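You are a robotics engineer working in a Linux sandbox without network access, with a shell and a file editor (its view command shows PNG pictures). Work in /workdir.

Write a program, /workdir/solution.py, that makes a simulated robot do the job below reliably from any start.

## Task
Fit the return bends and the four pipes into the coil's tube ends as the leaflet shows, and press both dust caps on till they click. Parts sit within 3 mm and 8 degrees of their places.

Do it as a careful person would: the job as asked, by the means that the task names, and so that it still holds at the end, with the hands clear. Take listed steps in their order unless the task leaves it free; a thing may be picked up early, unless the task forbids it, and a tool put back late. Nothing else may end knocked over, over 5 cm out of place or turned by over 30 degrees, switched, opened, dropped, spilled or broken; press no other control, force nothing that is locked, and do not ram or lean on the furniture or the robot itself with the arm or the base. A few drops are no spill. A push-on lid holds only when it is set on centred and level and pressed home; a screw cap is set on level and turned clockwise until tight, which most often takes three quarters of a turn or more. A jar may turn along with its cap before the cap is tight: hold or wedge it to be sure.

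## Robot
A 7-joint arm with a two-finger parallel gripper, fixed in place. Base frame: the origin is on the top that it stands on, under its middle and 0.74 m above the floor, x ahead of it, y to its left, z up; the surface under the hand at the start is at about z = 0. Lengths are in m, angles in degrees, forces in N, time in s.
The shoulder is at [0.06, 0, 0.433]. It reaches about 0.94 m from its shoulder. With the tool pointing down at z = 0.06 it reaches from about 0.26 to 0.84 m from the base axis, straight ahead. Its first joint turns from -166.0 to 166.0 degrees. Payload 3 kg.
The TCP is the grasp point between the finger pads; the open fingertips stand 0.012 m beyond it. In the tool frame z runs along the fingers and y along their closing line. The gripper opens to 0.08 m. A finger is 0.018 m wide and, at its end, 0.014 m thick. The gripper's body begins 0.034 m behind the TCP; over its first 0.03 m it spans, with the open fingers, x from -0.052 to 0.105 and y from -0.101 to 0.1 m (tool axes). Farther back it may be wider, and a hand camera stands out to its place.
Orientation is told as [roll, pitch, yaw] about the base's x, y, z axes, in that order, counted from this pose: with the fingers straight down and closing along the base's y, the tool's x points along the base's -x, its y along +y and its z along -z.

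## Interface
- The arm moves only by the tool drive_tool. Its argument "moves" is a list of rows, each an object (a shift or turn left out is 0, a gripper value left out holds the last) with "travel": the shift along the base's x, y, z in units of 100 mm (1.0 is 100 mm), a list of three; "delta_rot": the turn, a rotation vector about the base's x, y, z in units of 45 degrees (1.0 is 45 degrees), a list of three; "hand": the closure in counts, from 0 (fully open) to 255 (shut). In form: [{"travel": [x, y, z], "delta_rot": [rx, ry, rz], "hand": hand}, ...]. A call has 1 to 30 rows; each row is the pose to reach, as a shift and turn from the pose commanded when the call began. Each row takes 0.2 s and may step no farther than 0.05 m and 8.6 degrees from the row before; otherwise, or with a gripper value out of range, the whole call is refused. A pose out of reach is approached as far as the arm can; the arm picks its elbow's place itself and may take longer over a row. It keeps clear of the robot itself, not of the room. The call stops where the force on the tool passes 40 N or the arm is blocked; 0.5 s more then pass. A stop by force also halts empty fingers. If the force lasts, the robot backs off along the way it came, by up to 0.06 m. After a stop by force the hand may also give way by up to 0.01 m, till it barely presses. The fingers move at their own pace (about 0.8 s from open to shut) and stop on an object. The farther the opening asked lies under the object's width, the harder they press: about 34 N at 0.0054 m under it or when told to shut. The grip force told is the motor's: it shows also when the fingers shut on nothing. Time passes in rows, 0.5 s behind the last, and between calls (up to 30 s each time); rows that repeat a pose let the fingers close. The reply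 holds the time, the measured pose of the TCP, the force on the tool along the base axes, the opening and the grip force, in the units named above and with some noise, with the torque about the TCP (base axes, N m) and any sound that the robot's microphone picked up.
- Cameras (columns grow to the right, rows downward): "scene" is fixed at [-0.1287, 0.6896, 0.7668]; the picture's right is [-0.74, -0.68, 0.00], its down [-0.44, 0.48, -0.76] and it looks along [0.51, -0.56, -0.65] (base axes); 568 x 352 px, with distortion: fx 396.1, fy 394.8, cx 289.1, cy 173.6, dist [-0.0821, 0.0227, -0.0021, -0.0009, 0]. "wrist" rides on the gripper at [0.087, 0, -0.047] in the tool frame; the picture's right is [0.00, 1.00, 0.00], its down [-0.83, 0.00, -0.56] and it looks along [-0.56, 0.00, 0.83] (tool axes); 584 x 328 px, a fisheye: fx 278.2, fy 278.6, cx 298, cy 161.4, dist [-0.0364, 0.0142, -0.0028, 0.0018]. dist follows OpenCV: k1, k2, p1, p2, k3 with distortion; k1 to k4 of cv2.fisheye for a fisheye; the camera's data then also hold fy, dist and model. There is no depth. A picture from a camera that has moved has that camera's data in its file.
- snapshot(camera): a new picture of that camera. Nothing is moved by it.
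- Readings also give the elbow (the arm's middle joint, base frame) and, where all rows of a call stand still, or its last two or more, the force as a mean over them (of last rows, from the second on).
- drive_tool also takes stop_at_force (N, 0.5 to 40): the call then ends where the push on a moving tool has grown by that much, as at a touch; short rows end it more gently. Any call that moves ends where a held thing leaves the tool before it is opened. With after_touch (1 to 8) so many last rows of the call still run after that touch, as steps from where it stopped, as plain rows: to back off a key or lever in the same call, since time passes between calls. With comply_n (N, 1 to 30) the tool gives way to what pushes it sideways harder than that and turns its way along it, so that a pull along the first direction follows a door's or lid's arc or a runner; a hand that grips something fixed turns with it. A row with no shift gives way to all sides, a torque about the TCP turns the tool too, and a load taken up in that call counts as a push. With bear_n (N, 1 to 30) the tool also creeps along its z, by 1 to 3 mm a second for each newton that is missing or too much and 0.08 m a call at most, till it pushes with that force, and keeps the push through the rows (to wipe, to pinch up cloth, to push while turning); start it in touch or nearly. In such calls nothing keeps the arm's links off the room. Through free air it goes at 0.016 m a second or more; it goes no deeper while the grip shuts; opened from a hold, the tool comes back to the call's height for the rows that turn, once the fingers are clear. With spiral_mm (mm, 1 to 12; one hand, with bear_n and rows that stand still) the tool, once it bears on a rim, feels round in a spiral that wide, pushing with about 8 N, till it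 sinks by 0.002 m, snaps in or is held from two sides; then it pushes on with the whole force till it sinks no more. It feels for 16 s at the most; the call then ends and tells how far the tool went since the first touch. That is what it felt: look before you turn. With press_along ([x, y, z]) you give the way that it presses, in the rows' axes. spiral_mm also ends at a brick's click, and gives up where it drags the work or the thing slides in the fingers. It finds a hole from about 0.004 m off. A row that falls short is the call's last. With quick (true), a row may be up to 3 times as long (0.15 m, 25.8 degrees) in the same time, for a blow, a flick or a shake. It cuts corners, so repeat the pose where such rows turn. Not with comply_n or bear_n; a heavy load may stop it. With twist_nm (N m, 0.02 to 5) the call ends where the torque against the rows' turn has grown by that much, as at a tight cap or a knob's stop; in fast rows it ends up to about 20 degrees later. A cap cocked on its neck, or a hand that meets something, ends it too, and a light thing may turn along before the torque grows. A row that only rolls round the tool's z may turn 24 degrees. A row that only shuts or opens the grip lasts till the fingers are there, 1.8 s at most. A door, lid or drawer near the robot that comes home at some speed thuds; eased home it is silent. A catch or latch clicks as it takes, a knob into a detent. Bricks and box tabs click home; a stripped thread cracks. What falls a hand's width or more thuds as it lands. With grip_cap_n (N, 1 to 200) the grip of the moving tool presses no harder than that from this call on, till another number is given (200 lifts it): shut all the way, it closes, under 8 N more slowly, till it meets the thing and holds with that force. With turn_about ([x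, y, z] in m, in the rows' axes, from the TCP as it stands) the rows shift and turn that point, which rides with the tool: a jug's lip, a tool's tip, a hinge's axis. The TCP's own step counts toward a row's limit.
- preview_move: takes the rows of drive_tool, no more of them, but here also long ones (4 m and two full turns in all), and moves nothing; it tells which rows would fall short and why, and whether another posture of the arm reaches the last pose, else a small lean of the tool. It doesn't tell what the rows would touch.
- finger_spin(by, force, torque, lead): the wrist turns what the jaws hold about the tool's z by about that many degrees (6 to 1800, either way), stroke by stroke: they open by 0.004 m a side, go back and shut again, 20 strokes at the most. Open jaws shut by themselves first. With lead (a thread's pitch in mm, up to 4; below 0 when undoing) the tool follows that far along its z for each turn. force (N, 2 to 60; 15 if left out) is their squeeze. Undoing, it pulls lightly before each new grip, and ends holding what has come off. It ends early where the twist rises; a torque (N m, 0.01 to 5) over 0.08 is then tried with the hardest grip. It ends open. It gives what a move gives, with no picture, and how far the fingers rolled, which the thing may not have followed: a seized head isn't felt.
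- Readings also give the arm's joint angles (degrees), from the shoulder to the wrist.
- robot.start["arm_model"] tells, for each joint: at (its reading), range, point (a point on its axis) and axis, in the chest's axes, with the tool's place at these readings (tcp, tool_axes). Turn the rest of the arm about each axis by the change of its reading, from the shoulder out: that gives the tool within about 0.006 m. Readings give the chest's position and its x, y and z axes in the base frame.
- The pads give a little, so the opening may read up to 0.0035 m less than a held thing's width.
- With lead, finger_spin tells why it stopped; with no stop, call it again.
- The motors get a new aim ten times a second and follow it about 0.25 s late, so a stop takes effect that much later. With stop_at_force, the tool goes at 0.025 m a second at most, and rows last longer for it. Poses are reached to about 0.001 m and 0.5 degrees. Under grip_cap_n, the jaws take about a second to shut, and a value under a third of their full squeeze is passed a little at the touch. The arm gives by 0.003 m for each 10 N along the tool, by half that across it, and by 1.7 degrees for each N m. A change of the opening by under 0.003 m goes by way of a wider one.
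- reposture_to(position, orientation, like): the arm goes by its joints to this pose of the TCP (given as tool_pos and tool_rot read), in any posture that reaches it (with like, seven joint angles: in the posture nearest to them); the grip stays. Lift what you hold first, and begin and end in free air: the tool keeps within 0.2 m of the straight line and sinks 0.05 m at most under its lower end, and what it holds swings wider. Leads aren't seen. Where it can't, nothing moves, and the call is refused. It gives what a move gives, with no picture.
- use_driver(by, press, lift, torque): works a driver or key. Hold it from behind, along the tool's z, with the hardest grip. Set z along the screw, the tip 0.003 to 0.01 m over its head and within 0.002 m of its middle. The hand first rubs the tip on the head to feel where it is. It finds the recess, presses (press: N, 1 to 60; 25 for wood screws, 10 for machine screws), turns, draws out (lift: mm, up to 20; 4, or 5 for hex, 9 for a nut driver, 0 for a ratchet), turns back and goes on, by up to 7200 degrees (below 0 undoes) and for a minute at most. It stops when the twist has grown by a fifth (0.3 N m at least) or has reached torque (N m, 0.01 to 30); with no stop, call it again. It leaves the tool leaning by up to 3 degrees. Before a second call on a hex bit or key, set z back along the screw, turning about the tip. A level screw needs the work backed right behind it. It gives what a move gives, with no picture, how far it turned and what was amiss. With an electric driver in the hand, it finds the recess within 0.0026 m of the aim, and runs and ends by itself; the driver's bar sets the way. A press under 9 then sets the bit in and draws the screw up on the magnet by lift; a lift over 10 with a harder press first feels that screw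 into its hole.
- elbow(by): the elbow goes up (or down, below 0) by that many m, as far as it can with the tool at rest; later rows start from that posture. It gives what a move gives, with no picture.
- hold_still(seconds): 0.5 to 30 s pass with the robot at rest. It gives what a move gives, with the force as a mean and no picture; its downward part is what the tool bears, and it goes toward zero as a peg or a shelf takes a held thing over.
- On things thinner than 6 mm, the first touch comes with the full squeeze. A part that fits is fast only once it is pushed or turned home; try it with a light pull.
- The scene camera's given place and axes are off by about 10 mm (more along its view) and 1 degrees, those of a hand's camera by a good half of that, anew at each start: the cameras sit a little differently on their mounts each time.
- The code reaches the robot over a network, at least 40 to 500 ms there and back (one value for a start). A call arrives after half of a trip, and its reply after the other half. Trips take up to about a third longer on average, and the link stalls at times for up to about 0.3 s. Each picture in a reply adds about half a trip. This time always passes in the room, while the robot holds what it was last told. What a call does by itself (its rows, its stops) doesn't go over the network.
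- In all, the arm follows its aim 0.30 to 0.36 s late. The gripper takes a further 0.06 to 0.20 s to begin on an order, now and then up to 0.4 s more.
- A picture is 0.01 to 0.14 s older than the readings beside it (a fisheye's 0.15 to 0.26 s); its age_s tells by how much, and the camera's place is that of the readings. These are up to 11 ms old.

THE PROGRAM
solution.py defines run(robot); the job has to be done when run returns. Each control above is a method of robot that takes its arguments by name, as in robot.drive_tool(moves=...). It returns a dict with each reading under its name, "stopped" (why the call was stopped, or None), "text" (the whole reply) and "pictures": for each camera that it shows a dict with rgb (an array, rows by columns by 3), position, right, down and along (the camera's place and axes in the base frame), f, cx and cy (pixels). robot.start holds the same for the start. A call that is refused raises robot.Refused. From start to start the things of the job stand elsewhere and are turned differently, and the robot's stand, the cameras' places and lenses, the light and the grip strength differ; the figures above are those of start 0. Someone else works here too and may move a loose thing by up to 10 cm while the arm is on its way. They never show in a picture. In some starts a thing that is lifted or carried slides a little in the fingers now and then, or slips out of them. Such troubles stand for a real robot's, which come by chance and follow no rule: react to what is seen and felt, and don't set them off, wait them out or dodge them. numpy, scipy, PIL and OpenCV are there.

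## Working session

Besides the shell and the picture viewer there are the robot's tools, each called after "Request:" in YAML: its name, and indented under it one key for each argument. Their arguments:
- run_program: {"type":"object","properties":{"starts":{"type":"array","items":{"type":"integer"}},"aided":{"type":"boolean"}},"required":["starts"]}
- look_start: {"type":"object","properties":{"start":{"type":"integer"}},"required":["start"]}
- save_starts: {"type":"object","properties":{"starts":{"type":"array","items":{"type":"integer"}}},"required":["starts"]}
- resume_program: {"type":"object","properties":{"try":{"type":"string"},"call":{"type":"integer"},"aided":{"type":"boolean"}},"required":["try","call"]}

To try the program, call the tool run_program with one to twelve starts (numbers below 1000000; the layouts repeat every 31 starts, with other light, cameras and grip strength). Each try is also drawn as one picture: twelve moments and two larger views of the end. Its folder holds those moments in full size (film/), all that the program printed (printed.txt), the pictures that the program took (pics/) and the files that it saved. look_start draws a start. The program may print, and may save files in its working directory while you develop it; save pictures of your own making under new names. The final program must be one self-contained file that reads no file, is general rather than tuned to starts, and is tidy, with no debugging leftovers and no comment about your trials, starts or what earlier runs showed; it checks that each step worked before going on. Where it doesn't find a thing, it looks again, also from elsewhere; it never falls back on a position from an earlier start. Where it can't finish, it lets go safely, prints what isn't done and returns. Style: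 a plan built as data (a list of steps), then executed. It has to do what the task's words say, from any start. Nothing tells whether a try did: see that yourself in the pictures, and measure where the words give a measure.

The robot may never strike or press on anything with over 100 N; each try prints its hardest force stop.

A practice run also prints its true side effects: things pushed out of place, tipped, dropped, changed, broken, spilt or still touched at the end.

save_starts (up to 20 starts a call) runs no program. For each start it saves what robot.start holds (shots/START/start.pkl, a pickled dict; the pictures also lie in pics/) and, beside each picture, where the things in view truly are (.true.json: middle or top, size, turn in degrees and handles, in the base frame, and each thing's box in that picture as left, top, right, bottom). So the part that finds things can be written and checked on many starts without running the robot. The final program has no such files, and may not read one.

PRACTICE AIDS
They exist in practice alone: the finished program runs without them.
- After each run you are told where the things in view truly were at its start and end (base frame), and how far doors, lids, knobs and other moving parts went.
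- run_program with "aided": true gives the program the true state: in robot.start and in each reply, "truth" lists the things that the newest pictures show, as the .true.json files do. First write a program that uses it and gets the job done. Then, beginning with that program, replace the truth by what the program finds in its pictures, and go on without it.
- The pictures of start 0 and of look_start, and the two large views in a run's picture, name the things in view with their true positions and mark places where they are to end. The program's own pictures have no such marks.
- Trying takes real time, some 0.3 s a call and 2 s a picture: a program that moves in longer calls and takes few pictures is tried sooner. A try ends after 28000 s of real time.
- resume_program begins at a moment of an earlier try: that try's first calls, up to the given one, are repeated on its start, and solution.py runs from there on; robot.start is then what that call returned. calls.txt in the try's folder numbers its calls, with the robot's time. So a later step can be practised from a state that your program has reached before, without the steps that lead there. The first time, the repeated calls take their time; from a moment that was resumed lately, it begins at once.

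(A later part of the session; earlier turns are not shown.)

Request:
run_program:
  starts: [179,180,181,182,183,184,185,186,187,188,189,190]

```text
start 179: the program ran to its end; ended at 1360 s after 790 calls; force stops 0; side effects: none; picture: runs/053_start179/film.png
truly, at the start (base frame, m): thin inlet pipe middle [0.35, 0.73, 0.044], turned -90.0 degrees; outlet pipe middle [0.4, 0.73, 0.039], turned -90.0 degrees; thin inlet pipe middle [0.35, -0.03, 0.044], turned -90.0 degrees; outlet pipe middle [0.4, -0.03, 0.039], turned -90.0 degrees; return bend middle [0.22, 0.401, 0.022], turned 60.0 degrees; return bend middle [0.441, 0.392, 0.022], turned 10.0 degrees; return bend middle [0.385, 0.44, 0.006], turned 20.0 degrees; return bend middle [0.231, 0.32, 0.022], turned -74.0 degrees; return bend middle [0.434, 0.317, 0.022], turned -103.0 degrees; return bend middle [0.447, 0.259, 0.022], turned 165.0 degrees; return bend middle [0.268, 0.781, 0.022], turned -165.0 degrees; return bend middle [0.278, 0.118, 0.027], turned -38.0 degrees; return bend middle [0.182, 0.555, 0.022], turned -166.0 degrees; return bend middle [0.441, 0.196, 0.022], turned -151.0 degrees; dust cap middle [0.265, 0.71, 0.008], turned 25.0 degrees; dust cap middle [0.461, -0.005, 0.008], turned 82.0 degrees
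truly, at the end (base frame, m): thin inlet pipe middle [0.286, 0.183, 0.1], turned 178.0 degrees; outlet pipe middle [0.314, 0.167, 0.095], turned 30.0 degrees; thin inlet pipe middle [0.286, 0.533, 0.1], turned -60.0 degrees; outlet pipe middle [0.314, 0.517, 0.095], turned -30.0 degrees; return bend middle [0.286, 0.422, 0.084], turned -90.0 degrees; return bend middle [0.314, 0.406, 0.084], turned 90.0 degrees; return bend middle [0.286, 0.485, 0.084], turned 90.0 degrees; return bend middle [0.3, 0.334, 0.084], turned 150.0 degrees; return bend middle [0.286, 0.231, 0.084], turned -90.0 degrees; return bend middle [0.314, 0.215, 0.084], turned -90.0 degrees; return bend middle [0.286, 0.295, 0.084], turned -89.0 degrees; return bend middle [0.314, 0.469, 0.084], turned 90.0 degrees; return bend middle [0.3, 0.366, 0.084], turned 150.0 degrees; return bend middle [0.314, 0.278, 0.084], turned -90.0 degrees; dust cap middle [0.314, 0.167, 0.124], turned 50.0 degrees; dust cap middle [0.314, 0.517, 0.124], turned 79.0 degrees
the return bend slipped out of the fingers
one return bend had to be moved first
the fingers did not get hold of the return bend
the return bend slipped out of the fingers
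the fingers did not get hold of the return bend
one return bend had to be moved first
All the parts are in their places, and both caps have clicked.

start 180: the program ran to its end; ended at 1130 s after 688 calls; force stops 0; side effects: none; picture: runs/053_start180/film.png
truly, at the start (base frame, m): thin inlet pipe middle [0.693, 0.198, 0.044], turned -135.0 degrees; outlet pipe middle [0.728, 0.162, 0.039], turned -135.0 degrees; thin inlet pipe middle [0.155, -0.339, 0.044], turned -135.0 degrees; outlet pipe middle [0.191, -0.375, 0.039], turned -135.0 degrees; return bend middle [0.536, -0.078, 0.022], turned 172.0 degrees; return bend middle [0.367, -0.27, 0.022], turned 51.0 degrees; return bend middle [0.601, -0.014, 0.022], turned -26.0 degrees; return bend middle [0.268, -0.241, 0.022], turned 10.0 degrees; return bend middle [0.492, 0.251, 0.022], turned 104.0 degrees; return bend middle [0.31, 0.067, 0.022], turned -93.0 degrees; return bend middle [0.709, 0.263, 0.022], turned 32.0 degrees; return bend middle [0.447, -0.09, 0.022], turned -20.0 degrees; return bend middle [0.517, 0.294, 0.022], turned -43.0 degrees; return bend middle [0.465, -0.157, 0.022], turned -163.0 degrees; dust cap middle [0.753, 0.122, 0.008], turned 7.0 degrees; dust cap middle [0.068, -0.222, 0.008], turned 162.0 degrees
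truly, at the end (base frame, m): thin inlet pipe middle [0.262, -0.144, 0.1], turned -105.0 degrees; outlet pipe middle [0.516, 0.073, 0.095], turned -75.0 degrees; thin inlet pipe middle [0.508, 0.103, 0.1], turned -75.0 degrees; outlet pipe middle [0.269, -0.174, 0.095], turned -135.0 degrees; return bend middle [0.378, -0.047, 0.084], turned 105.0 degrees; return bend middle [0.43, 0.025, 0.084], turned -135.0 degrees; return bend middle [0.348, -0.096, 0.084], turned 45.0 degrees; return bend middle [0.295, -0.11, 0.084], turned 45.0 degrees; return bend middle [0.438, -0.006, 0.084], turned 45.0 degrees; return bend middle [0.4, -0.024, 0.084], turned -75.0 degrees; return bend middle [0.34, -0.065, 0.084], turned 45.0 degrees; return bend middle [0.303, -0.141, 0.084], turned 45.0 degrees; return bend middle [0.483, 0.039, 0.084], turned -135.0 degrees; return bend middle [0.475, 0.07, 0.084], turned 45.0 degrees; dust cap middle [0.516, 0.073, 0.124], turned 1.0 degrees; dust cap middle [0.269, -0.174, 0.124], turned -162.0 degrees
the return bend slipped out of the fingers
the return bend does not go down all the way
All the parts are in their places, and both caps have clicked.

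start 181: the program ran to its end; ended at 1131 s after 691 calls; force stops 0; side effects: none; picture: runs/053_start181/film.png
truly, at the start (base frame, m): thin inlet pipe middle [0.35, 0.73, 0.044], turned -90.0 degrees; outlet pipe middle [0.4, 0.73, 0.039], turned -90.0 degrees; thin inlet pipe middle [0.35, -0.03, 0.044], turned -90.0 degrees; outlet pipe middle [0.4, -0.03, 0.039], turned -90.0 degrees; return bend middle [0.163, 0.354, 0.022], turned -162.0 degrees; return bend middle [0.238, 0.297, 0.027], turned 21.0 degrees; return bend middle [0.229, 0.75, 0.022], turned -4.0 degrees; return bend middle [0.188, 0.008, 0.022], turned -91.0 degrees; return bend middle [0.435, 0.498, 0.022], turned -126.0 degrees; return bend middle [0.4, 0.169, 0.022], turned 30.0 degrees; return bend middle [0.127, 0.463, 0.022], turned 138.0 degrees; return bend middle [0.4, 0.292, 0.022], turned -154.0 degrees; return bend middle [0.434, 0.333, 0.022], turned -9.0 degrees; return bend middle [0.277, -0.14, 0.022], turned 76.0 degrees; dust cap middle [0.13, 0.568, 0.008], turned -10.0 degrees; dust cap middle [0.192, 0.216, 0.008], turned 149.0 degrees
truly, at the end (base frame, m): thin inlet pipe middle [0.286, 0.183, 0.1], turned 180.0 degrees; outlet pipe middle [0.314, 0.168, 0.095], turned 30.0 degrees; thin inlet pipe middle [0.286, 0.533, 0.1], turned -90.0 degrees; outlet pipe middle [0.314, 0.517, 0.095], turned -30.0 degrees; return bend middle [0.314, 0.406, 0.084], turned -90.0 degrees; return bend middle [0.286, 0.295, 0.084], turned -90.0 degrees; return bend middle [0.286, 0.485, 0.084], turned -89.0 degrees; return bend middle [0.3, 0.334, 0.084], turned -30.0 degrees; return bend middle [0.286, 0.422, 0.084], turned -90.0 degrees;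 return bend middle [0.314, 0.469, 0.084], turned 90.0 degrees; return bend middle [0.286, 0.231, 0.084], turned 90.0 degrees; return bend middle [0.314, 0.215, 0.084], turned 90.0 degrees; return bend middle [0.314, 0.278, 0.084], turned -90.0 degrees; return bend middle [0.3, 0.366, 0.084], turned 150.0 degrees; dust cap middle [0.314, 0.517, 0.124], turned -11.0 degrees; dust cap middle [0.314, 0.168, 0.124], turned -145.0 degrees
one return bend had to be moved first
one dust cap had to be moved first
All the parts are in their places, and both caps have clicked.

start 182: the program ran to its end; ended at 1117 s after 651 calls; force stops 0; side effects: none; picture: runs/053_start182/film.png
truly, at the start (base frame, m): thin inlet pipe middle [0.35, 0.73, 0.044], turned -90.0 degrees; outlet pipe middle [0.4, 0.73, 0.039], turned -90.0 degrees; thin inlet pipe middle [0.35, -0.03, 0.044], turned -90.0 degrees; outlet pipe middle [0.4, -0.03, 0.039], turned -90.0 degrees; return bend middle [0.406, 0.496, 0.022], turned 26.0 degrees; return bend middle [0.242, -0.118, 0.022], turned 84.0 degrees; return bend middle [0.19, 0.3, 0.022], turned 67.0 degrees; return bend middle [0.326, 0.103, 0.026], turned 63.0 degrees; return bend middle [0.149, 0.394, 0.022], turned -162.0 degrees; return bend middle [0.385, 0.296, 0.006], turned 117.0 degrees; return bend middle [0.412, 0.423, 0.022], turned -98.0 degrees; return bend middle [0.428, 0.34, 0.022], turned -79.0 degrees; return bend middle [0.244, 0.765, 0.022], turned 88.0 degrees; return bend middle [0.419, 0.185, 0.022], turned -153.0 degrees; dust cap middle [0.189, 0.574, 0.008], turned 88.0 degrees; dust cap middle [0.417, 0.132, 0.008], turned -125.0 degrees
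truly, at the end (base frame, m): thin inlet pipe middle [0.286, 0.183, 0.1], turned 179.0 degrees; outlet pipe middle [0.314, 0.168, 0.095], turned 30.0 degrees; thin inlet pipe middle [0.286, 0.533, 0.1], turned -91.0 degrees; outlet pipe middle [0.313, 0.517, 0.095], turned -30.0 degrees; return bend middle [0.314, 0.215, 0.084], turned -90.0 degrees; return bend middle [0.3, 0.366, 0.084], turned 150.0 degrees; return bend middle [0.3, 0.334, 0.084], turned -30.0 degrees; return bend middle [0.313, 0.406, 0.084], turned 90.0 degrees; return bend middle [0.286, 0.294, 0.084], turned 90.0 degrees; return bend middle [0.286, 0.485, 0.084], turned 91.0 degrees; return bend middle [0.286, 0.231, 0.084], turned -90.0 degrees; return bend middle [0.286, 0.421, 0.084], turned -90.0 degrees; return bend middle [0.314, 0.279, 0.084], turned 90.0 degrees; return bend middle [0.314, 0.469, 0.084], turned -90.0 degrees; dust cap middle [0.313, 0.517, 0.124], turned 86.0 degrees; dust cap middle [0.314, 0.168, 0.124], turned -128.0 degrees
All the parts are in their places, and both caps have clicked.

start 183: the program ran to its end; ended at 1071 s after 691 calls; force stops 0; side effects: none; picture: runs/053_start183/film.png
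truly, at the start (base frame, m): thin inlet pipe middle [0.728, 0.233, 0.044], turned -135.0 degrees; outlet pipe middle [0.764, 0.198, 0.039], turned -135.0 degrees; thin inlet pipe middle [0.191, -0.304, 0.044], turned -135.0 degrees; outlet pipe middle [0.226, -0.339, 0.039], turned -135.0 degrees; return bend middle [0.363, 0.137, 0.022], turned 150.0 degrees; return bend middle [0.099, -0.286, 0.022], turned 176.0 degrees; return bend middle [0.623, 0.416, 0.022], turned 74.0 degrees; return bend middle [0.455, -0.168, 0.022], turned -146.0 degrees; return bend middle [0.515, -0.094, 0.022], turned 3.0 degrees; return bend middle [0.29, -0.208, 0.022], turned -53.0 degrees; return bend middle [0.572, 0.192, 0.011], turned 146.0 degrees; return bend middle [0.448, -0.112, 0.022], turned -105.0 degrees; return bend middle [0.381, 0.29, 0.022], turned 0.0 degrees; return bend middle [0.265, -0.08, 0.027], turned 87.0 degrees; dust cap middle [0.612, 0.018, 0.008], turned -35.0 degrees; dust cap middle [0.38, -0.259, 0.008], turned -3.0 degrees
truly, at the end (base frame, m): thin inlet pipe middle [0.296, -0.108, 0.1], turned 15.0 degrees; outlet pipe middle [0.305, -0.139, 0.095], turned -75.0 degrees; thin inlet pipe middle [0.544, 0.139, 0.1], turned -105.0 degrees; outlet pipe middle [0.552, 0.108, 0.095], turned -75.0 degrees; return bend middle [0.383, -0.06, 0.084], turned -135.0 degrees; return bend middle [0.413, -0.011, 0.084], turned -75.0 degrees; return bend middle [0.375, -0.03, 0.084], turned 45.0 degrees; return bend middle [0.473, 0.03, 0.084], turned -135.0 degrees; return bend middle [0.436, 0.011, 0.084], turned -75.0 degrees; return bend middle [0.339, -0.105, 0.084], turned 46.0 degrees; return bend middle [0.51, 0.105, 0.084], turned 45.0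 degrees; return bend middle [0.33, -0.075, 0.084], turned -135.0 degrees; return bend middle [0.518, 0.074, 0.084], turned 45.0 degrees; return bend middle [0.465, 0.06, 0.084], turned 45.0 degrees; dust cap middle [0.305, -0.139, 0.124], turned -32.0 degrees; dust cap middle [0.552, 0.108, 0.124], turned 90.0 degrees
one return bend had to be moved first
All the parts are in their places, and both caps have clicked.

start 184: the program ran to its end; ended at 1183 s after 772 calls; force stops 0; side effects: none; picture: runs/053_start184/film.png
truly, at the start (base frame, m): thin inlet pipe middle [0.35, 0.13, 0.044], turned -90.0 degrees; outlet pipe middle [0.4, 0.13, 0.039], turned -90.0 degrees; thin inlet pipe middle [0.35, -0.63, 0.044], turned -90.0 degrees; outlet pipe middle [0.4, -0.63, 0.039], turned -90.0 degrees; return bend middle [0.439, -0.077, 0.022], turned -105.0 degrees; return bend middle [0.414, -0.195, 0.022], turned -105.0 degrees; return bend middle [0.334, 0.173, 0.022], turned 35.0 degrees; return bend middle [0.378, -0.399, 0.006], turned -101.0 degrees; return bend middle [0.27, 0.134, 0.022], turned 149.0 degrees; return bend middle [0.191, -0.519, 0.022], turned 67.0 degrees; return bend middle [0.239, 0.22, 0.022], turned -27.0 degrees; return bend middle [0.436, -0.293, 0.022], turned 82.0 degrees; return bend middle [0.373, -0.243, 0.026], turned 176.0 degrees; return bend middle [0.419, -0.47, 0.022], turned 48.0 degrees; dust cap middle [0.229, 0.011, 0.008], turned 144.0 degrees; dust cap middle [0.411, -0.383, 0.008], turned 139.0 degrees
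truly, at the end (base frame, m): thin inlet pipe middle [0.286, -0.417, 0.1], turned -90.0 degrees; outlet pipe middle [0.314, -0.433, 0.095], turned -30.0 degrees; thin inlet pipe middle [0.286, -0.067, 0.1], turned -90.0 degrees; outlet pipe middle [0.314, -0.083, 0.095], turned -89.0 degrees; return bend middle [0.286, -0.179, 0.084], turned -90.0 degrees; return bend middle [0.3, -0.234, 0.084], turned -30.0 degrees; return bend middle [0.286, -0.115, 0.084], turned 90.0 degrees; return bend middle [0.286, -0.305, 0.084], turned -90.0 degrees; return bend middle [0.314, -0.385, 0.084], turned 90.0 degrees; return bend middle [0.314, -0.322, 0.084], turned 90.0 degrees; return bend middle [0.314, -0.195, 0.084], turned -90.0 degrees; return bend middle [0.286, -0.369, 0.084], turned 90.0 degrees; return bend middle [0.3, -0.266, 0.084], turned 150.0 degrees; return bend middle [0.314, -0.131, 0.084], turned -90.0 degrees; dust cap middle [0.314, -0.433, 0.124], turned -54.0 degrees; dust cap middle [0.314, -0.083, 0.124], turned 45.0 degrees
the return bend does not go down all the way
the return bend slipped out of the fingers
the return bend does not go down all the way
All the parts are in their places, and both caps have clicked.

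start 185: the program ran to its end; ended at 1433 s after 840 calls; force stops 0; side effects: none; picture: runs/053_start185/film.png
truly, at the start (base frame, m): thin inlet pipe middle [0.35, 0.63, 0.044], turned -90.0 degrees; outlet pipe middle [0.4, 0.63, 0.039], turned -90.0 degrees; thin inlet pipe middle [0.35, -0.13, 0.044], turned -90.0 degrees; outlet pipe middle [0.4, -0.13, 0.039], turned -90.0 degrees; return bend middle [0.419, 0.423, 0.022], turned -155.0 degrees; return bend middle [0.226, 0.279, 0.006], turned 90.0 degrees; return bend middle [0.377, 0.501, 0.022], turned -22.0 degrees; return bend middle [0.44, -0.255, 0.022], turned -70.0 degrees; return bend middle [0.113, 0.366, 0.022], turned -11.0 degrees; return bend middle [0.42, 0.146, 0.022], turned -117.0 degrees; return bend middle [0.103, 0.509, 0.022], turned 46.0 degrees; return bend middle [0.445, -0.127, 0.022], turned -169.0 degrees; return bend middle [0.088, 0.635, 0.022], turned -86.0 degrees; return bend middle [0.172, -0.036, 0.022], turned 27.0 degrees; dust cap middle [0.232, 0.577, 0.008], turned -66.0 degrees; dust cap middle [0.289, -0.219, 0.008], turned -119.0 degrees
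truly, at the end (base frame, m): thin inlet pipe middle [0.286, 0.084, 0.1], turned -90.0 degrees; outlet pipe middle [0.314, 0.068, 0.095], turned 29.0 degrees; thin inlet pipe middle [0.286, 0.433, 0.1], turned -30.0 degrees; outlet pipe middle [0.314, 0.417, 0.095], turned -30.0 degrees; return bend middle [0.3, 0.234, 0.084], turned 150.0 degrees; return bend middle [0.286, 0.385, 0.084], turned -90.0 degrees; return bend middle [0.3, 0.266, 0.084], turned 150.0 degrees; return bend middle [0.314, 0.306, 0.084], turned -90.0 degrees; return bend middle [0.286, 0.131, 0.084], turned 90.0 degrees; return bend middle [0.286, 0.321, 0.084], turned -90.0 degrees; return bend middle [0.314, 0.369, 0.084], turned 90.0 degrees; return bend middle [0.314, 0.115, 0.084], turned -90.0 degrees; return bend middle [0.314, 0.179, 0.084], turned -90.0 degrees; return bend middle [0.286, 0.195, 0.084], turned -90.0 degrees; dust cap middle [0.314, 0.417, 0.124], turned -72.0 degrees; dust cap middle [0.314, 0.068, 0.124], turned -73.0 degrees
one return bend had to be moved first
the return bend does not go down all the way
the return bend does not go down all the way
the dust cap slipped out of the fingers
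All the parts are in their places, and both caps have clicked.

start 186: the program ran to its end; ended at 1325 s after 785 calls; force stops 0; side effects: none; picture: runs/053_start186/film.png
truly, at the start (base frame, m): thin inlet pipe middle [0.35, 0.43, 0.044], turned -90.0 degrees; outlet pipe middle [0.4, 0.43, 0.039], turned -90.0 degrees; thin inlet pipe middle [0.35, -0.33, 0.044], turned -90.0 degrees; outlet pipe middle [0.4, -0.33, 0.039], turned -90.0 degrees; return bend middle [0.445, 0.182, 0.022], turned 167.0 degrees; return bend middle [0.248, -0.372, 0.022], turned -41.0 degrees; return bend middle [0.272, 0.425, 0.022], turned 19.0 degrees; return bend middle [0.418, -0.113, 0.022], turned 14.0 degrees; return bend middle [0.186, 0.33, 0.022], turned -67.0 degrees; return bend middle [0.34, -0.427, 0.022], turned 51.0 degrees; return bend middle [0.457, 0.044, 0.022], turned 36.0 degrees; return bend middle [0.469, -0.036, 0.022], turned -138.0 degrees; return bend middle [0.355, 0.139, 0.027], turned 21.0 degrees; return bend middle [0.404, -0.442, 0.022], turned -96.0 degrees; dust cap middle [0.41, 0.259, 0.008], turned -19.0 degrees; dust cap middle [0.145, -0.193, 0.008], turned 18.0 degrees
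truly, at the end (base frame, m): thin inlet pipe middle [0.286, -0.117, 0.1], turned -90.0 degrees; outlet pipe middle [0.314, -0.132, 0.095], turned -90.0 degrees; thin inlet pipe middle [0.286, 0.233, 0.1], turned -8.0 degrees; outlet pipe middle [0.314, 0.217, 0.095], turned -31.0 degrees; return bend middle [0.314, -0.085, 0.084], turned 90.0 degrees; return bend middle [0.286, 0.185, 0.084], turned -90.0 degrees; return bend middle [0.3, 0.034, 0.084], turned -30.0 degrees; return bend middle [0.314, 0.106, 0.084], turned 90.0 degrees; return bend middle [0.286, -0.069, 0.084], turned -90.0 degrees; return bend middle [0.286, -0.006, 0.084], turned 90.0 degrees; return bend middle [0.3, 0.066, 0.084], turned -30.0 degrees; return bend middle [0.314, 0.169, 0.084], turned 90.0 degrees; return bend middle [0.314, -0.021, 0.084], turned -90.0 degrees; return bend middle [0.286, 0.121, 0.084], turned -90.0 degrees; dust cap middle [0.314, 0.217, 0.124], turned -108.0 degrees; dust cap middle [0.314, -0.132, 0.124], turned 16.0 degrees
the return bend does not go down all the way
the thin inlet pipe slipped out of the fingers
one thin inlet pipe had to be moved first
All the parts are in their places, and both caps have clicked.

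start 187: the program ran to its end; ended at 1206 s after 745 calls; force stops 0; side effects: none; picture: runs/053_start187/film.png
truly, at the start (base frame, m): thin inlet pipe middle [0.728, 0.233, 0.044], turned -135.0 degrees; outlet pipe middle [0.764, 0.198, 0.039], turned -135.0 degrees; thin inlet pipe middle [0.191, -0.304, 0.044], turned -135.0 degrees; outlet pipe middle [0.226, -0.339, 0.039], turned -135.0 degrees; return bend middle [0.529, -0.036, 0.022], turned -54.0 degrees; return bend middle [0.187, -0.438, 0.022], turned 13.0 degrees; return bend middle [0.327, 0.066, 0.022], turned 14.0 degrees; return bend middle [0.283, -0.023, 0.006], turned -84.0 degrees; return bend middle [0.492, 0.153, 0.027], turned 100.0 degrees; return bend middle [0.128, -0.284, 0.022], turned 117.0 degrees; return bend middle [0.389, 0.258, 0.022], turned 58.0 degrees; return bend middle [0.266, -0.199, 0.015], turned 144.0 degrees; return bend middle [0.627, 0.058, 0.022], turned 30.0 degrees; return bend middle [0.44, -0.119, 0.022], turned 73.0 degrees; dust cap middle [0.729, 0.296, 0.008], turned -67.0 degrees; dust cap middle [0.333, -0.227, 0.008], turned 26.0 degrees
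truly, at the end (base frame, m): thin inlet pipe middle [0.544, 0.139, 0.1], turned -135.0 degrees; outlet pipe middle [0.305, -0.139, 0.095], turned -75.0 degrees; thin inlet pipe middle [0.297, -0.108, 0.1], turned -134.0 degrees; outlet pipe middle [0.552, 0.108, 0.095], turned -135.0 degrees; return bend middle [0.384, -0.06, 0.084], turned -135.0 degrees; return bend middle [0.473, 0.03, 0.084], turned 45.0 degrees; return bend middle [0.33, -0.075, 0.084], turned -135.0 degrees; return bend middle [0.465, 0.06, 0.084], turned 45.0 degrees; return bend middle [0.413, -0.011, 0.084], turned 105.0 degrees; return bend middle [0.338, -0.105, 0.084], turned -135.0 degrees; return bend middle [0.518, 0.075, 0.084], turned 45.0 degrees; return bend middle [0.51, 0.105, 0.084], turned -136.0 degrees; return bend middle [0.375, -0.029, 0.084], turned 45.0 degrees; return bend middle [0.436, 0.011, 0.084], turned 106.0 degrees; dust cap middle [0.552, 0.108, 0.124], turned -63.0 degrees; dust cap middle [0.305, -0.139, 0.124], turned 25.0 degrees
one return bend had to be moved first
the outlet pipe does not go down all the way
All the parts are in their places, and both caps have clicked.

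start 188: the program ran to its end; ended at 1230 s after 792 calls; force stops 0; side effects: none; picture: runs/053_start188/film.png
truly, at the start (base frame, m): thin inlet pipe middle [0.764, 0.339, 0.044], turned -135.0 degrees; outlet pipe middle [0.799, 0.304, 0.039], turned -135.0 degrees; thin inlet pipe middle [0.226, -0.198, 0.044], turned -135.0 degrees; outlet pipe middle [0.262, -0.233, 0.039], turned -135.0 degrees; return bend middle [0.727, 0.362, 0.022], turned -28.0 degrees; return bend middle [0.226, -0.292, 0.022], turned -6.0 degrees; return bend middle [0.367, 0.26, 0.022], turned -72.0 degrees; return bend middle [0.43, 0.191, 0.022], turned 151.0 degrees; return bend middle [0.498, 0.229, 0.027], turned -6.0 degrees; return bend middle [0.576, 0.013, 0.022], turned -64.0 degrees; return bend middle [0.69, 0.151, 0.022], turned -74.0 degrees; return bend middle [0.127, -0.171, 0.022], turned -144.0 degrees; return bend middle [0.714, 0.443, 0.022], turned -165.0 degrees; return bend middle [0.503, -0.033, 0.022], turned 96.0 degrees; dust cap middle [0.596, 0.501, 0.008], turned -85.0 degrees; dust cap middle [0.291, 0.093, 0.008], turned 109.0 degrees
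truly, at the end (base frame, m): thin inlet pipe middle [0.579, 0.245, 0.1], turned 135.0 degrees; outlet pipe middle [0.34, -0.033, 0.095], turned -75.0 degrees; thin inlet pipe middle [0.332, -0.002, 0.1], turned -73.0 degrees; outlet pipe middle [0.587, 0.214, 0.095], turned -75.0 degrees; return bend middle [0.41, 0.076, 0.084], turned 45.0 degrees; return bend middle [0.366, 0.032, 0.084], turned 45.0 degrees; return bend middle [0.5, 0.166, 0.084], turned -134.0 degrees; return bend middle [0.419, 0.046, 0.084], turned 45.0 degrees; return bend middle [0.448, 0.095, 0.084], turned -75.0 degrees; return bend middle [0.545, 0.211, 0.084], turned 45.0 degrees; return bend middle [0.374, 0.001, 0.084], turned -135.0 degrees; return bend middle [0.471, 0.117, 0.084], turned -75.0 degrees; return bend middle [0.554, 0.18, 0.084], turned -135.0 degrees; return bend middle [0.509, 0.135, 0.084], turned -135.0 degrees; dust cap middle [0.587, 0.214, 0.124], turned -85.0 degrees; dust cap middle [0.34, -0.033, 0.124], turned -41.0 degrees
the return bend slipped out of the fingers
one return bend had to be moved first
the outlet pipe does not go down all the way
the fingers did not get hold of the dust cap
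All the parts are in their places, and both caps have clicked.

start 189: the program ran to its end; ended at 1358 s after 829 calls; force stops 0; side effects: none; picture: runs/053_start189/film.png
truly, at the start (base frame, m): thin inlet pipe middle [0.693, 0.198, 0.044], turned -135.0 degrees; outlet pipe middle [0.728, 0.162, 0.039], turned -135.0 degrees; thin inlet pipe middle [0.155, -0.339, 0.044], turned -135.0 degrees; outlet pipe middle [0.191, -0.375, 0.039], turned -135.0 degrees; return bend middle [0.345, 0.202, 0.022], turned 101.0 degrees; return bend middle [0.187, -0.181, 0.022], turned -60.0 degrees; return bend middle [0.559, 0.424, 0.022], turned -124.0 degrees; return bend middle [0.397, -0.183, 0.022], turned 86.0 degrees; return bend middle [0.66, 0.37, 0.022], turned 54.0 degrees; return bend middle [0.071, -0.239, 0.022], turned 17.0 degrees; return bend middle [0.502, -0.094, 0.022], turned -8.0 degrees; return bend middle [0.3, -0.246, 0.022], turned 86.0 degrees; return bend middle [0.464, 0.248, 0.022], turned 26.0 degrees; return bend middle [0.373, -0.245, 0.022], turned 133.0 degrees; dust cap middle [0.548, 0.295, 0.008], turned -91.0 degrees; circuit chart middle [0.743, -0.062, 0.133], turned -138.0 degrees
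truly, at the end (base frame, m): thin inlet pipe middle [0.261, -0.144, 0.1], turned -165.0 degrees; outlet pipe middle [0.269, -0.174, 0.095], turned 164.0 degrees; thin inlet pipe middle [0.508, 0.103, 0.1], turned -73.0 degrees; outlet pipe middle [0.517, 0.073, 0.095], turned -75.0 degrees; return bend middle [0.4, -0.024, 0.084], turned -75.0 degrees; return bend middle [0.378, -0.047, 0.084], turned -75.0 degrees; return bend middle [0.475, 0.07, 0.084], turned 45.0 degrees; return bend middle [0.34, -0.065, 0.084], turned 45.0 degrees; return bend middle [0.483, 0.039, 0.084], turned 45.0 degrees; return bend middle [0.295, -0.11, 0.084], turned 45.0 degrees; return bend middle [0.303, -0.141, 0.084], turned 45.0 degrees; return bend middle [0.438, -0.006, 0.084], turned 45.0 degrees; return bend middle [0.43, 0.025, 0.084], turned 45.0 degrees; return bend middle [0.348, -0.096, 0.084], turned -135.0 degrees; dust cap middle [0.269, -0.174, 0.124], turned -66.0 degrees; dust cap middle [0.517, 0.073, 0.124], turned 65.0 degrees
the return bend does not go down all the way
the return bend slipped out of the fingers
the return bend slipped out of the fingers
the return bend slipped out of the fingers
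All the parts are in their places, and both caps have clicked.

start 190: the program ran to its end; ended at 1329 s after 692 calls; force stops 0; side effects: none; picture: runs/053_start190/film.png
truly, at the start (base frame, m): thin inlet pipe middle [0.35, 0.63, 0.044], turned -90.0 degrees; outlet pipe middle [0.4, 0.63, 0.039], turned -90.0 degrees; thin inlet pipe middle [0.35, -0.13, 0.044], turned -90.0 degrees; outlet pipe middle [0.4, -0.13, 0.039], turned -90.0 degrees; return bend middle [0.354, 0.492, 0.006], turned -30.0 degrees; return bend middle [0.43, 0.045, 0.022], turned 150.0 degrees; return bend middle [0.442, 0.311, 0.022], turned -174.0 degrees; return bend middle [0.204, -0.134, 0.022], turned 78.0 degrees; return bend middle [0.423, 0.393, 0.022], turned -79.0 degrees; return bend middle [0.405, 0.093, 0.022], turned 152.0 degrees; return bend middle [0.469, 0.62, 0.022], turned 138.0 degrees; return bend middle [0.344, -0.215, 0.022], turned 168.0 degrees; return bend middle [0.469, 0.691, 0.022], turned 74.0 degrees; return bend middle [0.404, 0.212, 0.022], turned 100.0 degrees; dust cap middle [0.432, 0.448, 0.008], turned -35.0 degrees; dust cap middle [0.376, 0.03, 0.008], turned -10.0 degrees
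truly, at the end (base frame, m): thin inlet pipe middle [0.286, 0.084, 0.1], turned -90.0 degrees; outlet pipe middle [0.314, 0.068, 0.095], turned 30.0 degrees; thin inlet pipe middle [0.286, 0.433, 0.1], turned -30.0 degrees; outlet pipe middle [0.314, 0.417, 0.095], turned -30.0 degrees; return bend middle [0.286, 0.385, 0.084], turned -90.0 degrees; return bend middle [0.314, 0.179, 0.084], turned -90.0 degrees; return bend middle [0.3, 0.266, 0.084], turned -30.0 degrees; return bend middle [0.314, 0.115, 0.084], turned 90.0 degrees; return bend middle [0.286, 0.131, 0.084], turned -90.0 degrees; return bend middle [0.314, 0.306, 0.084], turned 90.0 degrees; return bend middle [0.314, 0.369, 0.084], turned 90.0 degrees; return bend middle [0.286, 0.195, 0.084], turned 90.0 degrees; return bend middle [0.3, 0.234, 0.084], turned 150.0 degrees; return bend middle [0.286, 0.322, 0.084], turned 90.0 degrees; dust cap middle [0.314, 0.417, 0.124], turned -33.0 degrees; dust cap middle [0.314, 0.068, 0.124], turned -18.0 degrees
one return bend had to be moved first
the fingers did not get hold of the return bend
one return bend had to be moved first
All the parts are in their places, and both caps have clicked.
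```

```bash
cd /workdir && md5sum solution.py && ls runs/053_start189 runs/053_start189/film && for s in 179 180 181 182 183 184 185 186 187 188 189 190; do echo -n "$s clicks: "; grep -ci click runs/053_start$s/calls.txt; done; head -5 runs/053_start189/calls.txt
```

```text
55b1c5696318b62b8de6467c82c7fc89  solution.py
runs/053_start189:
calls.txt
film
film.png
pics
printed.txt
solution.py

runs/053_start189/film:
00_0s.png
01_37s.png
02_92s.png
03_151s.png
04_215s.png
05_334s.png
06_461s.png
07_708s.png
08_828s.png
09_969s.png
10_1194s.png
11_1358s.png
179 clicks: 0
180 clicks: 0
181 clicks: 0
182 clicks: 0
183 clicks: 0
184 clicks: 0
185 clicks: 0
186 clicks: 0
187 clicks: 0
188 clicks: 0
189 clicks: 0
190 clicks: 0
1 1.0 s drive_tool
2 3.9 s reposture_to
3 5.0 s hold_still
4 5.1 s snapshot
5 8.4 s reposture_to
```

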